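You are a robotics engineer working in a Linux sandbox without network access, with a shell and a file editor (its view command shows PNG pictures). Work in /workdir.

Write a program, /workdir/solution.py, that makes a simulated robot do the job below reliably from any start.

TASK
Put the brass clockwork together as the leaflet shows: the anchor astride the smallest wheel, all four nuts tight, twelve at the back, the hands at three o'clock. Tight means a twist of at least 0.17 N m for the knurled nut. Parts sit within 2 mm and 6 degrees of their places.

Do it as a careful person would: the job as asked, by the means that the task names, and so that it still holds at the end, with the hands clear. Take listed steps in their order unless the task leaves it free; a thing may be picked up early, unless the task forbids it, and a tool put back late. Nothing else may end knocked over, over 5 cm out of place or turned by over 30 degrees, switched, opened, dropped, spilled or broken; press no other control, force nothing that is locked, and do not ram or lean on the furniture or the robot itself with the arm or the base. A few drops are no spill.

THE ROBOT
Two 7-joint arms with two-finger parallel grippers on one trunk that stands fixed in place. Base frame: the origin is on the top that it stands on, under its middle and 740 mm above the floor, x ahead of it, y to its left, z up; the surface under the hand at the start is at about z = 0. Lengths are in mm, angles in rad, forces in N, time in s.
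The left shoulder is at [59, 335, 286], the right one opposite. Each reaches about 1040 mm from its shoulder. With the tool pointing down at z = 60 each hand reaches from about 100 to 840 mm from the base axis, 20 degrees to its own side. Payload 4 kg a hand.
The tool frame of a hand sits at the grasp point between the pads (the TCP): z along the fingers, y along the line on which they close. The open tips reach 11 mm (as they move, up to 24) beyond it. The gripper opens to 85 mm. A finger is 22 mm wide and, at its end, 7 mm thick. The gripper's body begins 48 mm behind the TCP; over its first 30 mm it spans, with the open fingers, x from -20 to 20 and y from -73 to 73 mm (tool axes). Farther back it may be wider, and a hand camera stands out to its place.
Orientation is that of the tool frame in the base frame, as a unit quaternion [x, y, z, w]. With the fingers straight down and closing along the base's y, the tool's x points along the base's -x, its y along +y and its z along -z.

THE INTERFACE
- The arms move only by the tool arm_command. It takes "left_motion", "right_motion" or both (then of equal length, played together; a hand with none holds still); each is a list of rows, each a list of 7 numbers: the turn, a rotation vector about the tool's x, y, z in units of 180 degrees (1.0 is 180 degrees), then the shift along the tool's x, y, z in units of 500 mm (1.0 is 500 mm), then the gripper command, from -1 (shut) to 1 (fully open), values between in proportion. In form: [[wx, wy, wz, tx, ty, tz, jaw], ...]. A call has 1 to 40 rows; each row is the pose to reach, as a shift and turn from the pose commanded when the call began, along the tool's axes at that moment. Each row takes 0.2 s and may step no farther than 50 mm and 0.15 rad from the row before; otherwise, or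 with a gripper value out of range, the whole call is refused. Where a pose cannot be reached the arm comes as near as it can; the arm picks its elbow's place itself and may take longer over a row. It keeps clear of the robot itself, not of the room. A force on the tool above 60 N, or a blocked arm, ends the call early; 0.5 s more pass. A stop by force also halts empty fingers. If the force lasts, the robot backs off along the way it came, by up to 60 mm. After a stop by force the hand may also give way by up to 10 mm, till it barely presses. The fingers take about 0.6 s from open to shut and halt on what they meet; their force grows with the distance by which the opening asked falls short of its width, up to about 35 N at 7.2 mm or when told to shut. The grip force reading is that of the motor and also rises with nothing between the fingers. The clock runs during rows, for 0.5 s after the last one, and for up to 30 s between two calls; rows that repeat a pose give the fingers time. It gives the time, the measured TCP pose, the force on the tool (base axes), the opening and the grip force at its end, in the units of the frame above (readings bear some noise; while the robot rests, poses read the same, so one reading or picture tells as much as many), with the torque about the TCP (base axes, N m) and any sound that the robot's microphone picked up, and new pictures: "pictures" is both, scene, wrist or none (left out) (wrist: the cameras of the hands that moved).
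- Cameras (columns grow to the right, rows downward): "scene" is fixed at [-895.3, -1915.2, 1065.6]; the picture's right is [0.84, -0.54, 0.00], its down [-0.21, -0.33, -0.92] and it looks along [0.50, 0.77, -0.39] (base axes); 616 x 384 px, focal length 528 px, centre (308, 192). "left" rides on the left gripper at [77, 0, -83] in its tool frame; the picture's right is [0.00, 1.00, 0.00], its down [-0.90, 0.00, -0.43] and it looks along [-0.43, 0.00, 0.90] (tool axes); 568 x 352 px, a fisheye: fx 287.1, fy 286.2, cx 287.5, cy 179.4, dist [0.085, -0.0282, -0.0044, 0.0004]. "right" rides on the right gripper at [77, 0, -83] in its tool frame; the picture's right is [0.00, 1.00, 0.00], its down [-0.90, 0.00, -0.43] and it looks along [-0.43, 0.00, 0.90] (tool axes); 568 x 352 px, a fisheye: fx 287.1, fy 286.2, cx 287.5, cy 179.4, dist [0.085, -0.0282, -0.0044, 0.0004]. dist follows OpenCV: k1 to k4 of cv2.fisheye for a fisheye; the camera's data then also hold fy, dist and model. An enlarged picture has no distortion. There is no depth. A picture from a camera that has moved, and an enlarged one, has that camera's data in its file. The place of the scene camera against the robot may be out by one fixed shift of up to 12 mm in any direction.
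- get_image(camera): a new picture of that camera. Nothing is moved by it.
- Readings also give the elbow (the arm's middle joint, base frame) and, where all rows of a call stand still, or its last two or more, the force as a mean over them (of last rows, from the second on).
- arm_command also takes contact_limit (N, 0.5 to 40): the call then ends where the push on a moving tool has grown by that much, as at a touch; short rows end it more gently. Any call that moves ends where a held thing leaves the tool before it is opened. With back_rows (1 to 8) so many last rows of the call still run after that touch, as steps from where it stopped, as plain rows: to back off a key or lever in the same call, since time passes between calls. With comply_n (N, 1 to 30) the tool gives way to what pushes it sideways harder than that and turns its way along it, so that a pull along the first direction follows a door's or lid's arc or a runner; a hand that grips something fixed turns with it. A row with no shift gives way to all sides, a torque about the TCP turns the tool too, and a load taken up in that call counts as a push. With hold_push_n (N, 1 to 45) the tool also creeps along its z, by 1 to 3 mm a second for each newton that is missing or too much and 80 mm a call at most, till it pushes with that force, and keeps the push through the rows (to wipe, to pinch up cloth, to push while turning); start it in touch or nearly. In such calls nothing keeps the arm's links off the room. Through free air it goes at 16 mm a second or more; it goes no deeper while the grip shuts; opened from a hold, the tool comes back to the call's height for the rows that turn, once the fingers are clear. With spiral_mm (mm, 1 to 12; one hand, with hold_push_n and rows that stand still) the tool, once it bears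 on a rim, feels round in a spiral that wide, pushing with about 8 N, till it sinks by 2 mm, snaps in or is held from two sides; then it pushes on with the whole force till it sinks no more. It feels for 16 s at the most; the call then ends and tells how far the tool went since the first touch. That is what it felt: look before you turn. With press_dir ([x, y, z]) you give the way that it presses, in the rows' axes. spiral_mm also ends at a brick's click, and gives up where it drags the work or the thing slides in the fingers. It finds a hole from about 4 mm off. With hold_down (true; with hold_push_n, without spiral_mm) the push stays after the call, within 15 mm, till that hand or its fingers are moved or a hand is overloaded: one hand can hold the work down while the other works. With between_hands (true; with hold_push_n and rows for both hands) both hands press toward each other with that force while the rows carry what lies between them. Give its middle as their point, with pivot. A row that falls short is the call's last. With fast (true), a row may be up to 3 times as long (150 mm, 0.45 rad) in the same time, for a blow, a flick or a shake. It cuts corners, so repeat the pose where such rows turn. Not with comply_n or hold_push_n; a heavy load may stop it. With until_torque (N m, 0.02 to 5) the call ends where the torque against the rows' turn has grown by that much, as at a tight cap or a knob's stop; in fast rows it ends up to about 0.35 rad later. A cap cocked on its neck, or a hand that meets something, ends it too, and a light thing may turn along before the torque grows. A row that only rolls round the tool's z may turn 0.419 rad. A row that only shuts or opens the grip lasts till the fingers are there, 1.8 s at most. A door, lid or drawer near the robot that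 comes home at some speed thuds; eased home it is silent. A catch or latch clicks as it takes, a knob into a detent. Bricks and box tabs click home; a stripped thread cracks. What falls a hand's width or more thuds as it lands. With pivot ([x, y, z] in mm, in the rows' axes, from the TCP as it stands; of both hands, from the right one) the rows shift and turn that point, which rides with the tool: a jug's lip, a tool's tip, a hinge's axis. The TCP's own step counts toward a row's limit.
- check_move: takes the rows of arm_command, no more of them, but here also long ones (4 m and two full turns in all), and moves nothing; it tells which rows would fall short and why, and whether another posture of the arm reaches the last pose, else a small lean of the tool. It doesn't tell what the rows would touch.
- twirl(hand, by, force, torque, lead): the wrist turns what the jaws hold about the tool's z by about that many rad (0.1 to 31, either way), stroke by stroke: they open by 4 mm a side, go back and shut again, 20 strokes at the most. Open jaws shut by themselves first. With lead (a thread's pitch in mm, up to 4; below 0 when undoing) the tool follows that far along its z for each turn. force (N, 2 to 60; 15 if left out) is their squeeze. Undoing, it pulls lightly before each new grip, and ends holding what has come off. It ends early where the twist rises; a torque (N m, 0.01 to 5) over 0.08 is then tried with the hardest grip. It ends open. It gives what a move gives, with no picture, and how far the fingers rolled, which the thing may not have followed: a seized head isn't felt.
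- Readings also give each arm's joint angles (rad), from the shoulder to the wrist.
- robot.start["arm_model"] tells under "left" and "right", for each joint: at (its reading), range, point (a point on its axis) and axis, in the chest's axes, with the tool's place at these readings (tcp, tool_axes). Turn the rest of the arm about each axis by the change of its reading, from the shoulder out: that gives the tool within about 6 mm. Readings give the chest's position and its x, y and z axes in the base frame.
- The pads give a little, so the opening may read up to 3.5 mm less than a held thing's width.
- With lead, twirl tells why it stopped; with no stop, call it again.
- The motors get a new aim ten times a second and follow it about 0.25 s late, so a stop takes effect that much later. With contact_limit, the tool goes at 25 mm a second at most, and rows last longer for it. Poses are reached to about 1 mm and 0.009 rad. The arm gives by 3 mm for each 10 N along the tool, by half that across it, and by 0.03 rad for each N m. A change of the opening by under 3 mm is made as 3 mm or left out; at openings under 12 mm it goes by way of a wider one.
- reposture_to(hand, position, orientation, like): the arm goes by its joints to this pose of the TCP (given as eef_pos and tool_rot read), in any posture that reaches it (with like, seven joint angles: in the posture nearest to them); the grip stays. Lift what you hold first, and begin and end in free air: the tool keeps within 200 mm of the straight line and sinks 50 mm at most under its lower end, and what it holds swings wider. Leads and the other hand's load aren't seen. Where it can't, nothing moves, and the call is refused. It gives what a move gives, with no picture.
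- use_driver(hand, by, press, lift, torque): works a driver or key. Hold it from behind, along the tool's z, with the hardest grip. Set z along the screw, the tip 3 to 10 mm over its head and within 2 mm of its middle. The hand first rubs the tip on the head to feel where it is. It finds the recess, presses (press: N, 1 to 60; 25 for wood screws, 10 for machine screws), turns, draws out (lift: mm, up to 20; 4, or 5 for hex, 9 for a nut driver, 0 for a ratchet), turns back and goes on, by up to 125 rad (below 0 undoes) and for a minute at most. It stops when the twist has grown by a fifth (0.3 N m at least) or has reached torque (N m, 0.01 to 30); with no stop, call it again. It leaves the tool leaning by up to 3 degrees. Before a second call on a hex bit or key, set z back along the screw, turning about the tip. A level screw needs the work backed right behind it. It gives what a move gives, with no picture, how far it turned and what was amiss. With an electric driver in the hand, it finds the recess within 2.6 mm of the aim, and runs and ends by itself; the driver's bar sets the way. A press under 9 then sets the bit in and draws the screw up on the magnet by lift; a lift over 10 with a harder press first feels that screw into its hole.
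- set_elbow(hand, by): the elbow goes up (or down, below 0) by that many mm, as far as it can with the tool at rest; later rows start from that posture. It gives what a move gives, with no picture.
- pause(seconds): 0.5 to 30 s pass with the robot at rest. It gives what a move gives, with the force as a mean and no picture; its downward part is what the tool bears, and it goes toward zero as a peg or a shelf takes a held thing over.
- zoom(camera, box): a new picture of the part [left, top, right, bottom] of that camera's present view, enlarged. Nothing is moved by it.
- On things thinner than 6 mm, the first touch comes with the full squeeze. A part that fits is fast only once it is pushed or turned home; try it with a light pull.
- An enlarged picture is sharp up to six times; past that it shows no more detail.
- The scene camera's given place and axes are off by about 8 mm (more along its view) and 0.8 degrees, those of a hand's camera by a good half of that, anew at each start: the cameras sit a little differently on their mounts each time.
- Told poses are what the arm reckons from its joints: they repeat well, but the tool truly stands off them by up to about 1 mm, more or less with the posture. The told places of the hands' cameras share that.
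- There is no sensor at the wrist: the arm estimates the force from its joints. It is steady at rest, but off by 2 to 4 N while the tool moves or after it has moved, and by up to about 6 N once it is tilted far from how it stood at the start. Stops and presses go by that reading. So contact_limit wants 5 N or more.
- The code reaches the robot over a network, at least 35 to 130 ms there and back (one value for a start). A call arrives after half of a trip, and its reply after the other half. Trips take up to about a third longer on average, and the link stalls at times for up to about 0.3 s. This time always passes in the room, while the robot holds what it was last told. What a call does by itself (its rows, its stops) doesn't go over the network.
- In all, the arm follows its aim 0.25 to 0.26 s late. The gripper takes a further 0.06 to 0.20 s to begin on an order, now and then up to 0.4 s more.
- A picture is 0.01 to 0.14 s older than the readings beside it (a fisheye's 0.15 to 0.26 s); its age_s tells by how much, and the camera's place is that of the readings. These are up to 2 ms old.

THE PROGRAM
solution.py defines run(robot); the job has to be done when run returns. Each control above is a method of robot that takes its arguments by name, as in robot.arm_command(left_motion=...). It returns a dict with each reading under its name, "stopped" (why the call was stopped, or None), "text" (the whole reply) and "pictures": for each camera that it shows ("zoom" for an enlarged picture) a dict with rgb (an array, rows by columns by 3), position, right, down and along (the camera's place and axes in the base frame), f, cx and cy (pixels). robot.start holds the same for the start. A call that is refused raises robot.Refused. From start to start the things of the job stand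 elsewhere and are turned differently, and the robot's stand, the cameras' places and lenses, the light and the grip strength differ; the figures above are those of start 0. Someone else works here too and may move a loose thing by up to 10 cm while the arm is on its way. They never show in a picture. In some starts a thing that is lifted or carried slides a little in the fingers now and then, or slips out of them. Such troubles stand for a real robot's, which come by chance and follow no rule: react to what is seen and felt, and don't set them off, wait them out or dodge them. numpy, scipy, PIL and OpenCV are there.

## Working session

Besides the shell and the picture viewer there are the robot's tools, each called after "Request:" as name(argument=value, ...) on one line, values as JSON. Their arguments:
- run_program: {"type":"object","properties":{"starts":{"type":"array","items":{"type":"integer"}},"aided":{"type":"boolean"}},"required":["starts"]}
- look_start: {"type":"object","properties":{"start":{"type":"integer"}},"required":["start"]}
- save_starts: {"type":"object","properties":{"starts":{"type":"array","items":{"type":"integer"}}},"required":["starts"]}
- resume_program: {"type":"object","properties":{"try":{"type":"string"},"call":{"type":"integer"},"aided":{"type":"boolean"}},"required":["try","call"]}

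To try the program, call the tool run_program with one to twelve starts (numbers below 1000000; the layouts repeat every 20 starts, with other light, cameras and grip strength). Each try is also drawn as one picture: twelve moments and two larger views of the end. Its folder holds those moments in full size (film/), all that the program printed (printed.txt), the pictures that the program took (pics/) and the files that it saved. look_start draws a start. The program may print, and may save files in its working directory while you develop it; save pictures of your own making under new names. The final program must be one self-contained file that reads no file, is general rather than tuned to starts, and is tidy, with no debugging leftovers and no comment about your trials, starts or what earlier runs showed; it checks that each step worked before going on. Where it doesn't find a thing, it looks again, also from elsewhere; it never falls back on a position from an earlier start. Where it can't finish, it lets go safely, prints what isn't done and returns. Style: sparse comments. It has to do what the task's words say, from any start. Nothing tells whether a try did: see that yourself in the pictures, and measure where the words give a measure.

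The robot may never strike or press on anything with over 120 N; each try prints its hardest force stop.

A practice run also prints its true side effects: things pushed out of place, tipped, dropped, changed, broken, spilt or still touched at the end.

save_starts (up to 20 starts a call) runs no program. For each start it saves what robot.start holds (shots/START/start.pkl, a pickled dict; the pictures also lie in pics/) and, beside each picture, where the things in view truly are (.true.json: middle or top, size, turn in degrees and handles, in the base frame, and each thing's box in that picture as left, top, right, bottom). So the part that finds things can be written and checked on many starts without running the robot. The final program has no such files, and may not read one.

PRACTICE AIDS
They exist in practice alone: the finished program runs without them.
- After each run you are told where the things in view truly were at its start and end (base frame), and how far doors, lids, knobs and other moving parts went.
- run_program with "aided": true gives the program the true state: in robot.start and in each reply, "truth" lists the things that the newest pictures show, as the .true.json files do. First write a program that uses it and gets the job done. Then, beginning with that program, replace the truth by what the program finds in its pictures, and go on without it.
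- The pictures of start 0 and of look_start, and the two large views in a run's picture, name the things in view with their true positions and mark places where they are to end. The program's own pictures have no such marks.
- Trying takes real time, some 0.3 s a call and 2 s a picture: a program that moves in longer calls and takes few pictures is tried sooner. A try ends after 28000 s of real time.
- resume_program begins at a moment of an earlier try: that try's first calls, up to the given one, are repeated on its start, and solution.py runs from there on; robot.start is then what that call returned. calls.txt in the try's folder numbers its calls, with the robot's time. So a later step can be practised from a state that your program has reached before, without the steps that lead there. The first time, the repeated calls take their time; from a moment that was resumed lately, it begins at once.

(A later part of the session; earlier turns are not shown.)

```bash
cd /workdir && cat src/a_base.py src/b_shapes.py src/c_parts.py
```

```text
"""Assembles the brass clockwork with two arms and their hand cameras.

Lengths are in mm, angles in rad; a pose is a 4 x 4 matrix in the base frame.
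"""
import functools
import itertools

import cv2
import numpy as np
from scipy import ndimage
from scipy.optimize import least_squares
from scipy.spatial.transform import Rotation

PI = np.pi
UP = np.array([0.0, 0.0, 1.0])
inv = np.linalg.inv
norm = np.linalg.norm


# ---------------------------------------------------------------- poses

def pose(at=(0, 0, 0), turn=(0, 0, 0)):
    T = np.eye(4)
    T[:3, :3] = turn if np.ndim(turn) == 2 else cv2.Rodrigues(np.array(turn, float))[0]
    T[:3, 3] = at
    return T


def yawed(angle, at=(0, 0, 0)):
    return pose(at, (0, 0, angle))


def rotvec(R):
    return Rotation.from_matrix(R[:3, :3]).as_rotvec()


def carry(T, points):
    return np.asarray(points, float) @ T[:3, :3].T + T[:3, 3]


def shifted(T, by):
    return pose(T[:3, 3] + by, T[:3, :3])


def nudged(T, step):
    """T shifted by step[:3] and turned by step[3:] about its own origin."""
    return pose(T[:3, 3] + step[:3], pose(turn=step[3:])[:3, :3] @ T[:3, :3])


def gap(A, B):
    """The step that nudges A to B."""
    return np.r_[B[:3, 3] - A[:3, 3], rotvec(B[:3, :3] @ A[:3, :3].T)]


def unit(v):
    return v / np.maximum(norm(v, axis=-1, keepdims=True), 1e-12)


def wrap(angle, period=2 * PI):
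    return (angle + period / 2) % period - period / 2


def heading(v):
    return np.arctan2(v[1], v[0])


def flat(angle):
    return np.array([np.cos(angle), np.sin(angle), 0.0])


def swing(a, b):
    """The shortest rotation vector from direction a to direction b."""
    axis = np.cross(a, b)
    if norm(axis) < 1e-9:
        return np.array([0.0 if a @ b > 0 else PI, 0, 0])
    return unit(axis) * np.arctan2(norm(axis), a @ b)


def tilt_of(T):
    return np.arccos(np.clip(T[2, 2], -1, 1))


def upright(T):
    return nudged(T, np.r_[0, 0, 0, swing(T[:3, 2], UP)])


def squared(T, like):
    """T turned about its z by the quarter turns that bring it nearest to another pose."""
    return T @ yawed(-PI / 2 * round(heading((inv(like) @ T)[:3, 0]) / (PI / 2)))


# ---------------------------------------------------------------- shapes

TABLE, BRASS, OAK, PINE, WHITE, DARK, BLUE, RED, SHINY = range(9)


def disc(radius, z0, z1, paint, at=(0, 0), bore=0.0, trust=1.0, rim=None):
    """An upright cylinder; trust weighs its edges in a fit, rim its outer ones."""
    return [1, *at, 0, radius, radius, bore, z0, z1, paint, trust, trust if rim is None else rim]


def box(length, width, z0, z1, paint, at=(0, 0), turn=0.0, bore=0.0, trust=1.0):
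    return [0, *at, turn, length / 2, width / 2, bore / 2, z0, z1, paint, trust, trust]


def span(lo, hi, origin, ray):
    ray = np.where(np.abs(ray) < 1e-9, 1e-9, ray)
    a, b = (lo - origin) / ray, (hi - origin) / ray
    return np.minimum(a, b), np.maximum(a, b)


class Shape:
    """A rigid thing made of upright prisms, for ray casting, edge fitting and clearances."""

    def __init__(self, prisms):
        self.prisms = np.array(prisms, float)
        (self.round, self.x, self.y, self.turn, self.a, self.b, self.bore,
         self.z0, self.z1, self.paint, self.trust, self.rim) = self.prisms.T
        self.round = self.round > 0
        self.paint = self.paint.astype(int)
        self.skin = self._skin()
        self.low, self.high = self.skin.min(0), self.skin.max(0)
        self.middle = (self.low + self.high) / 2
        self.radius = norm(self.skin - self.middle, axis=1).max()

    def _outline(self, k, a, b, step):
        """Points and outward normals round a circle or rectangle about prism k."""
        if self.round[k]:
            angle = np.linspace(0, 2 * PI, max(10, int(2 * PI * a / step)), endpoint=False)
            out = np.c_[np.cos(angle), np.sin(angle)]
            xy = a * out
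        else:
            xy, out = [], []
            for n, depth, half in (((1, 0), a, b), ((0, 1), b, a), ((-1, 0), a, b), ((0, -1), b, a)):
                count = max(2, int(2 * half / step))
                along = (np.arange(count) + 0.5) / count * 2 * half - half
                xy.append(depth * np.array(n) + np.outer(along, (-n[1], n[0])))
                out.append(np.tile(n, (count, 1)))
            xy, out = np.vstack(xy), np.vstack(out)
        R = yawed(self.turn[k])[:2, :2]
        return xy @ R.T + (self.x[k], self.y[k]), out @ R.T

    def _skin(self):
        points = []
        for k in range(len(self.prisms)):
            least, height = min(self.a[k], self.b[k]), self.z1[k] - self.z0[k]
            step = np.clip(max(least, self.a[k] / 4) / 3, 3.5, 60)
            inset = np.arange(0, least - self.bore[k], 1.5 * step)
            rings = [self._outline(k, self.a[k] - d, self.b[k] - d, 1.5 * step if d else step)[0] for d in inset]
            if not self.round[k]:
                rings[0] = np.vstack([rings[0], self._corners(k, self.a[k], self.b[k])])
            for z in np.linspace(self.z0[k], self.z1[k], 2 + min(8, int(height / step / 2))):
                xy = np.vstack(rings) if z == self.z1[k] else rings[0]
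                points.append(np.c_[xy, np.full(len(xy), z)])
        return np.vstack(points)

    def _corners(self, k, a, b):
        return np.array([[a, b], [a, -b], [-a, b], [-a, -b]]) @ yawed(self.turn[k])[:2, :2].T + (self.x[k], self.y[k])

    def _local(self, x, y):
        c, s = np.cos(self.turn), np.sin(self.turn)
        return c * x + s * y, c * y - s * x

    def distance(self, points):
        """Distance of each point from the shape, below zero inside; bores count as filled."""
        x, y = self._local(points[:, :1] - self.x, points[:, 1:2] - self.y)
        dx = np.where(self.round, np.hypot(x, y) - self.a, np.abs(x) - self.a)
        dy = np.where(self.round, -1e3, np.abs(y) - self.b)
        dz = np.maximum(self.z0 - points[:, 2:], points[:, 2:] - self.z1)
        outside = np.sqrt(np.maximum(dx, 0) ** 2 + np.maximum(dy, 0) ** 2 + np.maximum(dz, 0) ** 2)
        return (outside + np.minimum(np.maximum(np.maximum(dx, dy), dz), 0)).min(1)

    def cast(self, eye, rays):
        """Range to the first prism along each unit ray, that prism, and whether a flat face is hit."""
        ox, oy = self._local(eye[0] - self.x, eye[1] - self.y)
        dx, dy = self._local(rays[:, :1], rays[:, 1:2])
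        dd = np.maximum(dx * dx + dy * dy, 1e-12)
        mid = -(ox * dx + oy * dy) / dd
        miss = ox * ox + oy * oy - mid * mid * dd

        def through(a, b):
            half = np.sqrt(np.abs(a * a - miss) / dd) * np.sign(a * a - miss)
            (x0, x1), (y0, y1) = span(-a, a, ox, dx), span(-b, b, oy, dy)
            return (np.where(self.round, mid - half, np.maximum(x0, y0)),
                    np.where(self.round, mid + half, np.minimum(x1, y1)))

        lid, floor = span(self.z0, self.z1, eye[2], rays[:, 2:])
        enter, leave = through(self.a, self.b)
        enter, leave = np.maximum(enter, lid), np.minimum(leave, floor)
        near, far = through(self.bore, self.bore)
        hit = np.where((self.bore > 0) & (near < enter) & (enter < far), far, enter)
        hit = np.where((hit < leave) & (hit > 0), hit, np.inf)
        k = hit.argmin(1)
        rows = np.arange(len(rays))
        return hit[rows, k], k, hit[rows, k] == lid[rows, k]

    def edges(self, eye, step):
        """Points on the edges and contours as seen from eye, their tangents and their weights."""
        rows = []
        for k in range(len(self.prisms)):
            z0, z1 = self.z0[k], self.z1[k]
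            for a, b, trust in ((self.a[k], self.b[k], self.rim[k]), (self.bore[k], self.bore[k], self.trust[k])):
                if a <= 0 or trust <= 0:
                    continue
                xy, out = self._outline(k, a, b, step * (2.5 if max(a, b) > 45 else 1))
                one = np.ones((len(xy), 1))
                rows += [np.c_[xy, z * one, -out[:, 1], out[:, 0], 0 * one, trust * one] for z in (z0, z1)]
                if z1 - z0 < 2.5:
                    continue
                if self.round[k]:
                    to = eye[:2] - (self.x[k], self.y[k])
                    side = heading(to) + np.arccos(min(1, a / norm(to))) * np.array([1, -1])
                    posts = a * np.c_[np.cos(side), np.sin(side)] + (self.x[k], self.y[k])
                else:
                    posts = self._corners(k, a, b)
                count = max(1, int((z1 - z0) / step / 1.5))
                for (x, y), i in itertools.product(posts, range(count)):
                    rows.append([[x, y, z0 + (i + 0.5) / count * (z1 - z0), 0, 0, 1, trust]])
        rows = np.vstack(rows)
        return rows[:, :3], rows[:, 3:6], rows[:, 6]


def clearance(bodies, scene, enough=30.0):
    """The least distance between two lists of (shape, pose), up to enough."""
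    least = enough
    for (a, A), (b, B) in itertools.product(bodies, scene):
        if norm(carry(A, a.middle) - carry(B, b.middle)) > a.radius + b.radius + least:
            continue
        between = inv(B) @ A
        for points, shape in ((carry(between, a.skin), b), (carry(inv(between), b.skin), a)):
            points = points[((points > shape.low - least) & (points < shape.high + least)).all(1)]
            if len(points):
                least = min(least, shape.distance(points).min())
        if least < 0:
            break
    return least


def lowest(bodies):
    return min((shape.skin @ T[2, :3]).min() + T[2, 3] for shape, T in bodies)


# ---------------------------------------------------------------- the things of the job

class Kind:
    """A sort of thing.

    period: the least turn about its axis that leaves its looks the same (0: any).
    leans: the tilts at which it may rest besides upright.
    hold: width, lowest and highest level of the piece that the fingers take; faces: how many ways they fit it.
    """

    def __init__(self, name, prisms, paint, period, leans=(), hold=None, faces=24, count=1):
        self.name, self.shape, self.paint, self.period = name, Shape(prisms), paint, period
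        self.leans, self.hold, self.faces, self.count = leans, hold, faces, count


def arbor():
    return [disc(6, 0, 49, SHINY, bore=3.03), disc(5, 49, 50, SHINY, bore=3.03)]


def wheel(name, radius, inner, level, leans, extra=()):
    spokes = [box(2 * inner + 2, 3.9, level + 0.1, level + 2.4, BRASS, turn=k * PI / 3) for k in range(3)]
    prisms = [disc(radius - 1.1, level, level + 3, BRASS, bore=inner, rim=0.02),
              disc(9, level - 0.5, level + 3, BRASS), disc(8, level + 3, level + 4, BRASS)]
    return Kind(name, arbor() + prisms + spokes + list(extra), BRASS, PI / 3, leans, (12, max(30, level + 6), 50), 6)


def hand(name, hub, hole, spade, length):
    prisms = [box(hub, hub, 0, 10.1, DARK, bore=hole),
              box(4, length - hub / 2 - 4, 0, 1.7, DARK, (0, (length + hub / 2 - 4) / 2)),
              box(7, 7, 0, 1.7, DARK, (0, spade), PI / 4, trust=0.1)]
    return Kind(name, prisms, DARK, 2 * PI, (), (hub, 2.8, 10.1), faces=4)


DECK = 28.0
PINS = [(-28.2, -34.85), (0.0, 0.0), (33.25, 19.95), (9.4, 43.85), (-26.4, 50.15)]
STUDS = [(66.5, 66.5), (-66.5, 66.5), (-66.5, -66.5), (66.5, -66.5)]
PEGS = [(-55.6, -64.8), (-51.6, 83.3), (44.3, 53.3), (40.4, -54.4), (-55.8, 12.4)]
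PIN_TOP, STUD_TOP = 74.0, 91.3


def pin(at):
    return [disc(2.6, DECK, PIN_TOP - 1.9, SHINY, at), disc(1.3, PIN_TOP - 1.9, PIN_TOP, SHINY, at)]


def stud(at):
    return [disc(2.95, DECK, STUD_TOP - 1.3, SHINY, at), disc(2, STUD_TOP - 1.3, STUD_TOP, SHINY, at)]


BLOCK = Kind('block', [box(190, 190, 0, 24, OAK, trust=0.1), box(188, 188, 24, 25, OAK, trust=0),
                       box(160, 160, 25, DECK, BRASS), *sum(map(pin, PINS), []), *sum(map(stud, STUDS), [])],
             OAK, PI / 2)
TRAY = Kind('tray', [box(179, 214, 0, 8, PINE)] + [disc(2, 8, 27.5, PINE, (k * x, k * y), trust=0)
                                                   for x, y in PEGS for k in (1, -1)], PINE, PI)
REST = Kind('rest', [box(12, 120, 0, 9, PINE)] + [box(140, 9, 0, 9, PINE, (0, y)) for y in (-63.5, 63.5)], PINE, PI)
LEAFLET = Shape([box(315, 450, -60, 3, SHINY, (150, 0))])
LEAFLET_LEAN = pose(turn=(0, -PI / 3, 0))
WALL = Shape([box(60, 2400, 0, 1200, SHINY, (240, 0))])

WHEELS = [wheel('great wheel', 37.5, 31.5, 14, (0.27, 0.6), [disc(22.3, 1, 10, BRASS)]),
          wheel('centre wheel', 31.5, 25.7, 20, (0.3, 0.66)),
          wheel('third wheel', 26.5, 20.6, 26, (0.6, 0.92)),
          wheel('escape wheel', 22, 16, 32, (0.8, 1.1))]
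ANCHOR = Kind('anchor', arbor() + [disc(9, 30.8, 35.8, BLUE)]
              + [box(28, 5, 32, 34.5, BLUE, (14 * np.cos(0.855), 14 * k * np.sin(0.855)), 0.855 * k) for k in (1, -1)]
              + [box(4.7, 2.9, 32, 34.5, BLUE, (20.1, 19.2 * k), -0.864 * k) for k in (1, -1)],
              BLUE, 2 * PI, (1.15, PI / 2), (12, 37.3, 50), 6)
PILLAR = Kind('pillar', [disc(10, 0, 3.8, BRASS, bore=3.5), disc(8.5, 3.8, 47, BRASS, bore=3.5),
                         disc(10, 24, 27, BRASS, bore=3.5, trust=0.3), disc(10, 47, 51, BRASS, bore=3.5)],
              BRASS, 0, (PI / 2,), (20, 20, 51), count=4)
PLATE = Kind('front plate', [box(157, 157, 0, 2.5, BRASS, bore=114.8), box(117, 18, 0, 2.5, BRASS),
                             box(18, 117, 0, 2.5, BRASS), box(17.8, 17.8, 2.5, 15.4, BRASS),
                             box(9.9, 9.9, 15.4, 26.3, SHINY), box(5.2, 5.2, 26.3, 36.7, SHINY)]
             + [disc(4, 0, 2.52, SHINY, at) for at in STUDS], BRASS, PI / 2, (), (17.8, 4.5, 15.4), faces=4)
NUT = Kind('nut', [disc(12.5, 0, 11.9, SHINY, bore=3.35)], WHITE, 0, (), (25, 2.5, 11.9), count=4)
DIAL = Kind('dial', [disc(60, 0, 3, WHITE, bore=9), box(27, 27, 0, 12.8, BRASS, bore=19.1)],
            WHITE, PI / 2, (), (27, 4.8, 12.8), faces=4)
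HOUR = hand('hour hand', 18, 11.1, 26.7, 38)
MINUTE = hand('minute hand', 14, 6.5, 44.2, 54)
PARTS = [*WHEELS, ANCHOR, PILLAR, PLATE, NUT, DIAL, HOUR, MINUTE]


class Thing:
    def __init__(self, kind, T):
        self.kind, self.T = kind, T
        self.seated, self.oriented = False, kind is not DIAL

    @property
    def body(self):
        return self.kind.shape, self.T

    @property
    def middle(self):
        return carry(self.T, self.kind.shape.middle)


# ---------------------------------------------------------------- the robot's shape

SHOULDER_HEIGHT, UPPER_ARM, FOREARM, HAND = 286.0, 421.0, 314.0, 309.5
CAMERA_AT = np.array([77.0, 0.0, -83.0])
POLE = Shape([disc(52, 0, 110, SHINY), disc(25, 110, 900, SHINY)])


def fingertip(width):
    """How far the tips reach beyond the TCP at this opening."""
    return np.sqrt(57 ** 2 - (width / 2 - 6.2) ** 2) - 33


@functools.lru_cache(None)
def gripper(width):
    tip, half = fingertip(width), width / 2
    prisms = [box(40, 84, -103, -48, SHINY), disc(38, -142, -103, SHINY), disc(47, -330, -142, SHINY),
              box(36, 42, -116, -83, SHINY, (78, 0)), box(76, 100, -166, -138, SHINY, (38, 0))]
    for k in (1, -1):
        prisms += [box(22, 8, tip - 37.5, tip, SHINY, (0, k * (half + 4))),
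                   box(22, 6, tip - 37.5, tip - 7, SHINY, (0, k * (half + 10.5))),
                   box(29, 31, -60, tip - 37.5, SHINY, (0, k * (half + 15.5))),
                   box(38, 40, -97, -55, SHINY, (0, k * (45 + width / 8)))]
    return Shape(prisms)


@functools.lru_cache(None)
def limb(length):
    return Shape([disc(50, -45, length + 45, SHINY)])


def link(a, b):
    return limb(round(norm(b - a) / 10) * 10), pose(a, swing(UP, unit(b - a)))
```

```bash
cd /workdir && cat src/d_vision.py src/e_search.py
```

```text
# ---------------------------------------------------------------- pictures

def ramp(x, zero, one):
    return np.clip((x - zero) / (one - zero), 0, 1)


def band(x, a, b, c, d):
    return np.minimum(ramp(x, a, b), ramp(x, d, c))


def cast(scene, eye, rays):
    """Range, paint and surface number of the first hit among (shape, pose) pairs."""
    depth = np.full(len(rays), np.inf)
    paint = np.full(len(rays), TABLE)
    surface = np.full(len(rays), -1)
    for n, (shape, T) in enumerate(scene):
        to = carry(T, shape.middle) - eye
        near = np.flatnonzero(to @ to - (rays @ to) ** 2 < (shape.radius + 3) ** 2)
        if len(near):
            t, k, lid = shape.cast(carry(inv(T), eye), rays[near] @ T[:3, :3])
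            first = t < depth[near]
            i, k = near[first], k[first]
            shiny = (shape.paint[k] == SHINY) & lid[first]
            depth[i], paint[i] = t[first], np.where(shiny, WHITE, shape.paint[k])
            surface[i] = 1000 * n + 2 * k + lid[first]
    return depth, paint, surface


class View:
    """An undistorted picture with its camera's pose, and what hides part of it."""

    def __init__(self, picture, camera, gains=(1, 1, 1), hiding=()):
        self.camera, self.eye, self.hiding = camera, camera[:3, 3], list(hiding)
        self.f, self.centre = picture['f'], np.array([picture['cx'], picture['cy']]) - 0.5
        rgb = np.minimum(picture['rgb'] / np.float32(255) * np.float32(gains), np.float32(min(*gains, 1)))
        self.rgb = cv2.GaussianBlur(rgb, (0, 0), 0.7)
        self.size = np.array(rgb.shape[1::-1])
        self.lab = cv2.cvtColor(self.rgb, cv2.COLOR_RGB2Lab) * np.float32([1, 1.6, 1.2])
        self._paints = None

    @property
    def paints(self):
        """For each paint, how well each pixel matches it, from 0 to 1."""
        if self._paints is None:
            hue, sat, val = cv2.split(cv2.cvtColor(self.rgb, cv2.COLOR_RGB2HSV))
            lit = ramp(val, 0.10, 0.20)
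            glare = band(hue, 40, 46, 66, 80) * band(sat, 0.12, 0.22, 0.45, 0.58) * ramp(val, 0.4, 0.6)
            maps = {
                TABLE: band(hue, 85, 110, 180, 195) * ramp(sat, 0.10, 0.20) * ramp(val, 0.05, 0.12),
                BRASS: np.minimum(1, glare + band(hue, 36, 42, 62, 80) * ramp(sat, 0.40, 0.55) * lit),
                OAK: band(hue, 12, 20, 36, 42) * ramp(sat, 0.45, 0.58) * lit,
                PINE: np.maximum(glare, band(hue, 15, 24, 44, 54) * band(sat, 0.14, 0.24, 0.45, 0.58) * ramp(val, 0.25, 0.4)),
                WHITE: ramp(sat, 0.24, 0.14) * ramp(val, 0.28, 0.42),
                DARK: np.maximum(ramp(val, 0.16, 0.09), band(hue, 195, 210, 270, 300) * ramp(val, 0.32, 0.22)),
                BLUE: band(hue, 192, 205, 235, 250) * ramp(sat, 0.35, 0.5) * ramp(val, 0.14, 0.24),
                RED: ramp(np.abs(wrap(hue, 360)), 20, 12) * ramp(sat, 0.35, 0.5) * lit,
                SHINY: np.full(hue.shape, 0.5)}
            self._paints = np.dstack([maps[k] for k in range(len(maps))]).astype(np.float32)
        return self._paints

    @property
    def downward(self):
        """The pixels that look steeply down."""
        return self.rays(np.dstack(np.meshgrid(*map(np.arange, self.size))))[..., 2] < -0.5

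    def project(self, points):
        p = (points - self.eye) @ self.camera[:3, :3]
        return self.centre + self.f * p[..., :2] / np.maximum(p[..., 2:], 1e-3)

    def rays(self, uv):
        xy = (uv - self.centre) / self.f
        return unit(np.concatenate([xy, np.ones(xy.shape[:-1] + (1,))], -1)) @ self.camera[:3, :3].T

    def onto(self, uv, height):
        rays = self.rays(uv)
        return self.eye + rays * (height - self.eye[2]) / np.minimum(rays[..., 2:], -1e-3)

    def shows(self, uv, margin=2):
        return ((uv > margin) & (uv < self.size - 1 - margin)).all(-1)

    def sample(self, image, uv):
        uv = uv.astype(np.float32)
        return cv2.remap(image, uv[..., 0], uv[..., 1], cv2.INTER_LINEAR, borderMode=cv2.BORDER_REPLICATE)

    def presence(self, shape, T, others):
        """How much of the shape's paint shows where it should; 1 where too little of it is in sight."""
        middle = carry(T, shape.middle)
        across = np.dstack([*np.mgrid[-12:13, -12:13], np.zeros((25, 25))]).reshape(-1, 3) * shape.radius / 12
        points = middle + across @ self.camera[:3, :3].T
        uv = self.project(points)
        paint = cast([(shape, T)], self.eye, unit(points - self.eye))[1]
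        due = (paint != TABLE) & (paint != SHINY)
        seen = due & self.shows(uv) & (cast([(shape, T), *others, *self.hiding], self.eye, unit(points - self.eye))[2] < 1000)
        if seen.sum() < 0.7 * max(1, due.sum()):
            return 1.0
        u, v = np.rint(uv[seen]).astype(int).T
        return self.paints[v, u, paint[seen]].mean()

    def edge_points(self, shape, T, others, spacing):
        """The shape's visible edge points with their normals in the picture and the paints on both sides."""
        scale = norm(carry(T, shape.middle) - self.eye) / self.f
        local, tangent, trust = shape.edges(carry(inv(T), self.eye), spacing * scale)
        P = carry(T, local)
        uv = self.project(P)
        along = self.project(P + 0.1 * tangent @ T[:3, :3].T) - uv
        keep = self.shows(uv, 6) & (norm(along, axis=1) > 0.02 / scale)
        local, P, uv, trust, along = local[keep], P[keep], uv[keep], trust[keep], unit(along[keep])
        normal = along[:, ::-1] * (1, -1)
        scene = [(shape, T), *others, *self.hiding]
        (d0, p0, s0), (d1, p1, s1) = (cast(scene, self.eye, self.rays(uv + k * normal)) for k in (-0.8, 0.8))
        reach = norm(P - self.eye, axis=1)
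        slack = 1.0 + 4 * scale
        keep = (cast(scene, self.eye, unit(P - self.eye))[0] > reach - slack) & (s0 != s1)
        keep &= np.minimum(d0, d1) > reach - 2 * slack
        with np.errstate(invalid='ignore'):
            level = (s0 % 2 == 1) & (s1 % 2 == 1) & (np.abs(d0 - d1) < slack)
        keep &= ((s0 // 1000 == 0) | (s1 // 1000 == 0)) & ~(level & (p0 == p1))
        trust = trust * np.where(p0 == p1, 0.3, 1.0)
        return local[keep], normal[keep], trust[keep], p0[keep], p1[keep]

    def find_edges(self, uv, normal, paint0, paint1, reach):
        """Offset of the best edge along each normal, in pixels, and its strength from 0 to 1."""
        s = np.arange(-reach - 1.5, reach + 1.6, 0.5)
        grid = uv[:, None] + s[:, None] * normal[:, None]
        side = normal[:, None, ::-1] * (1, -1)
        colour = sum(self.sample(self.lab, grid + k * side) for k in (-1.2, 0, 1.2)) / 3
        slope = norm(colour[:, 4:] - colour[:, :-4], axis=2)
        s = s[2:-2]
        score = np.sqrt(slope) * np.exp(-0.5 * (s / (0.8 * reach)) ** 2)
        if reach > 2.5:
            rows = np.arange(len(uv))[:, None]
            for paint, k in ((paint0, -2.0), (paint1, 2.0)):
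                at = np.rint(np.clip(grid[:, 2:-2] + k * normal[:, None], 0, self.size - 1)).astype(int)
                score = score * (0.3 + self.paints[at[..., 1], at[..., 0], paint[rows]])
        peak = (slope[:, 1:-1] >= slope[:, :-2]) & (slope[:, 1:-1] > slope[:, 2:])
        i = (score[:, 1:-1] * peak).argmax(1)
        rows = np.arange(len(uv))
        a, b, c = (slope[rows, i + k] for k in range(3))
        offset = s[i + 1] + 0.25 * np.clip((a - c) / np.minimum(a - 2 * b + c, -1e-6), -1, 1)
        return offset, ramp(b, 2.5, 14) * peak[rows, i]


class Fit:
    """A fitted pose, the share of its edges that were found, and its information matrix."""

    def __init__(self, T, share=0.0, info=None):
        self.T, self.share, self.info = T, share, info


def fit(views, shape, T, spread, others=(), reaches=(8, 5, 3, 2, 2), spacing=6.0):
    """Refines a pose by the edges in the views; spread is the start's uncertainty, as a step."""
    start, prior = T, np.diag(1 / np.square(spread))
    share, info = 0.0, np.zeros((6, 6))
    for reach in reaches:
        found = []
        for view in views:
            local, normal, trust, p0, p1 = view.edge_points(shape, T, others, spacing)
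            if len(local):
                uv = view.project(carry(T, local))
                offset, strength = view.find_edges(uv, normal, p0, p1, reach)
                found.append((view, local, normal, uv + offset[:, None] * normal, trust, strength))
        if not found:
            break
        trust, strength = (np.concatenate([f[k] for f in found]) for k in (4, 5))
        for width in np.geomspace(1.3 * reach, max(1.2, 0.5 * reach), 4):
            error, slope = [], []
            for view, local, normal, target, _, _ in found:
                P = carry(T, local)
                uv = view.project(P)
                error.append(((target - uv) * normal).sum(1))
                depth = (P - view.eye) @ view.camera[:3, 2]
                pull = np.c_[view.f * normal, -((uv - view.centre) * normal).sum(1)] / depth[:, None]
                pull = pull @ view.camera[:3, :3].T
                slope.append(np.c_[pull, np.cross(P - T[:3, 3], pull)])
            error, slope = np.concatenate(error), np.vstack(slope)
            weight = trust * strength * np.maximum(0, 1 - (error / width) ** 2) ** 2 / (0.75 * reach) ** 2
            info = slope.T @ (slope * weight[:, None])
            T = nudged(T, np.linalg.solve(info + prior, slope.T @ (weight * error) + prior @ gap(T, start)))
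        share = (trust * (strength > 0.15) * (np.abs(error) < 1.2)).sum() / trust.sum()
    return Fit(T, share, info)


# ---------------------------------------------------------------- finding things

def stances(kind):
    """The ways in which a thing may rest, upright first, each with its middle over the origin."""
    def rested(R):
        at = -R @ kind.shape.middle
        return pose([at[0], at[1], -(kind.shape.skin @ R[2]).min()], R)

    def turns(period, step):
        return [yawed(a)[:3, :3] for a in np.linspace(0, period, max(1, round(period / step)), endpoint=False)]

    upright = [rested(R) for R in turns(kind.period, np.clip(8 / kind.shape.radius, 0.08, 0.26))]
    leaning = [rested(R @ pose(turn=(0, lean, 0))[:3, :3] @ roll) for lean in kind.leans
               for R in turns(2 * PI, 0.4) for roll in turns(kind.period, 0.55)]
    return upright, leaning


class Search:
    """What the known things leave unexplained in a view, and templates matched to that."""

    def __init__(self, view, scene, ground, on_table):
        self.view, self.scene, self.ground, self.on_table = view, list(scene), ground, on_table
        self.uv = np.dstack(np.meshgrid(*(np.arange(0, n, 2.0) for n in view.size)))
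        self.rays = view.rays(self.uv).reshape(-1, 3)
        self.paints = view.paints[::2, ::2]
        self.depth = np.full(len(self.rays), np.inf)
        self.paint = np.full(len(self.rays), TABLE)
        self.explain(self.scene + view.hiding)

    def explain(self, bodies):
        depth, paint, _ = cast(bodies, self.view.eye, self.rays)
        nearer = depth < self.depth
        self.depth[nearer], self.paint[nearer] = depth[nearer], paint[nearer]
        shape = self.paints.shape[:2]
        paint, reach = self.paint.reshape(shape), np.ones((5, 5), np.uint8)
        known = np.dstack([cv2.dilate((paint == k).astype(np.uint8), reach) for k in range(SHINY + 1)])
        self.loose = np.maximum(0, self.paints - (self.paints * known).max(2, keepdims=True)) * (1 - known[..., SHINY:])
        self.loose[..., TABLE] = self.loose[..., SHINY] = 0
        level = np.where(np.isfinite(self.depth), self.view.eye[2] + self.depth * self.rays[:, 2], -1)
        self.level = level.reshape(shape).astype(np.float32)

    def seeds(self, kind):
        """Places where enough unexplained paint of the kind's colour lies together."""
        height = kind.shape.middle[2]
        spots = self.view.onto(self.uv, height)
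        scale = 2 * (self.view.eye[2] - height) / max(0.5, -self.view.camera[2, 2]) / self.view.f
        size = 0.5 * kind.shape.radius / scale
        mass = cv2.GaussianBlur(self.loose[..., kind.paint] * (self.rays[:, 2] < -0.35).reshape(spots.shape[:2]),
                                (0, 0), size, borderType=cv2.BORDER_CONSTANT)
        peaks = (mass == ndimage.maximum_filter(mass, 2 * int(size) + 1)) & (mass > 0.04)
        spots = spots[peaks][np.argsort(-mass[peaks])]
        return [spot for spot in spots if self.on_table(spot) > -0.5 * kind.shape.radius][:10]

    def match(self, kind, poses, seed, slack=0.6):
        """The best of the poses shifted near the seed, and its quality up to 1."""
        view, radius = self.view, kind.shape.radius
        step = radius / 15
        n = int(15 / max(0.5, unit(view.eye - seed)[2])) + 3
        m = n + int(15 * slack)
        cells = np.dstack([*np.mgrid[-m:m + 1, -m:m + 1], np.zeros((2 * m + 1,) * 2)]) * step + seed
        uv = view.project(cells)
        blur = max(0.3, 0.2 * step * view.f / norm(view.eye - seed))
        used = set(kind.shape.paint) - {SHINY} | {kind.paint}
        patch = {k: view.sample(cv2.GaussianBlur(self.loose[..., k], (0, 0), blur), uv / 2) for k in used}
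        seen = (view.shows(uv) & (view.sample(self.level, uv / 2) < seed[2] + 3 + 5 * (kind in WHEELS)))
        seen = seen.astype(np.float32)
        rays = unit(cells[m - n:m + n + 1, m - n:m + n + 1].reshape(-1, 3) - view.eye)

        def total(image, mask):
            return cv2.matchTemplate(image, mask.astype(np.float32), cv2.TM_CCORR)

        best, floor = (-1.0, None), self.ground(seed)
        for T in poses:
            T = shifted(T, (*seed[:2], floor))
            paint = cast([(kind.shape, T)], view.eye, rays)[1].reshape(2 * n + 1, -1)
            on = (paint != TABLE) & (paint != SHINY)
            ring = ndimage.binary_dilation(paint != TABLE, iterations=2) & (paint == TABLE)
            shown = total(seen, on)
            quality = sum(total(patch[k] * seen, paint == k) for k in used) / (shown + 1e-3)
            quality -= 0.8 * total(patch[kind.paint] * seen, ring) / (total(seen, ring) + 1e-3)
            quality *= ramp(shown / max(1, on.sum()), *((0.1, 0.3) if radius > 85 else (0.5, 0.85)))
            i = np.unravel_index(quality.argmax(), quality.shape)
            if quality[i] > best[0]:
                best = quality[i], shifted(T, (np.r_[i, m - n] - (m - n)) * step)
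        return best

    def best(self, kind, seed, leaning):
        """A fitted thing of this kind near the seed with its score, if there is one."""
        poses = stances(kind)[leaning]
        quality, T = self.match(kind, poses, seed) if poses else (0, None)
        if quality < 0.25:
            return 0, None
        quality, T = self.match(kind, poses, np.r_[carry(T, kind.shape.middle)[:2], seed[2]], 0.2)
        if quality < 0.3:
            return 0, None
        size = kind.shape.radius / 15 * self.view.f / norm(self.view.eye - seed)
        lean = 0.15 if leaning else 0.03 if kind in (PLATE, *WHEELS) else 0.003
        found = fit([self.view], kind.shape, T, [8, 8, 3 if lean > 0.01 else 0.5, lean, lean, 0.2], self.scene,
                    np.geomspace(max(3, 1.5 * size), 2, 5), 4)
        return (quality + found.share) / 2, Thing(kind, found.T)

    def find(self, wanted):
        """Things of the wanted kinds (listed once for each that is missing), the surest first."""
        wanted, found = list(wanted), []
        for leaning, needed in ((False, 0.66), (True, 0.5), (False, 0.5)):
            offers = [self.best(kind, seed, leaning) for kind in dict.fromkeys(wanted) for seed in self.seeds(kind)]
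            for score, thing in sorted(offers, key=lambda offer: -offer[0]):
                if score < needed:
                    break
                if thing.kind in wanted and all(norm(thing.middle - other.middle) > 20 for other in found):
                    thing.score = score
                    found.append(thing)
                    wanted.remove(thing.kind)
                    self.scene.append(thing.body)
                    self.explain([thing.body])
        return found


def find_leaflet(views, on_table):
    """The leaflet's pose, from the longest straight border of white on green well inside the table."""
    points, inward = [], []
    for view in views:
        green, white = (cv2.GaussianBlur(view.paints[..., k], (0, 0), 1.5) for k in (TABLE, WHITE))
        v, u = np.nonzero((green > 0.4) & (white > 0.25) & view.downward)
        uv, slope = np.c_[u, v].astype(float), np.dstack(np.gradient(green)[::-1])[v, u]
        points.append(view.onto(uv, 0))
        inward.append(view.onto(uv - unit(slope), 0) - points[-1])
    points, inward = np.vstack(points), np.vstack(inward)
    inside = np.array([on_table(p) > 70 for p in points], bool)
    points, inward, best = points[inside], inward[inside], (32, None)
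    for angle in np.arange(0, 2 * PI, 0.015):
        local = carry(yawed(-angle), points[inward @ flat(angle) > 0])
        if len(local) < 50:
            continue
        cells = np.histogram2d(local[:, 0], local[:, 1], 240, [(-1200, 1200)] * 2)[0] > 0
        cells = cells[1:] | cells[:-1]
        lengths = ndimage.uniform_filter1d(cells.astype(float), 42, axis=1) * 42
        i, j = np.unravel_index(lengths.argmax(), lengths.shape)
        if lengths[i, j] > best[0]:
            near = (np.abs(local[:, :2] - (10 * i - 1190, 10 * j - 1200)) < (10, 230)).all(1)
            best = lengths[i, j], carry(yawed(angle), local[near]), angle
    if best[1] is None:
        return None
    *along, x, y = cv2.fitLine(best[1][:, :2].astype(np.float32), cv2.DIST_HUBER, 0, 0.1, 0.001).ravel()
    foot = yawed(best[2] + wrap(heading(along) - PI / 2 - best[2], PI), (x, y, 0))
    ends = np.percentile(carry(inv(foot), best[1])[:, 1], (0.5, 99.5))
    return foot @ pose((0, ends.mean(), 0))
```

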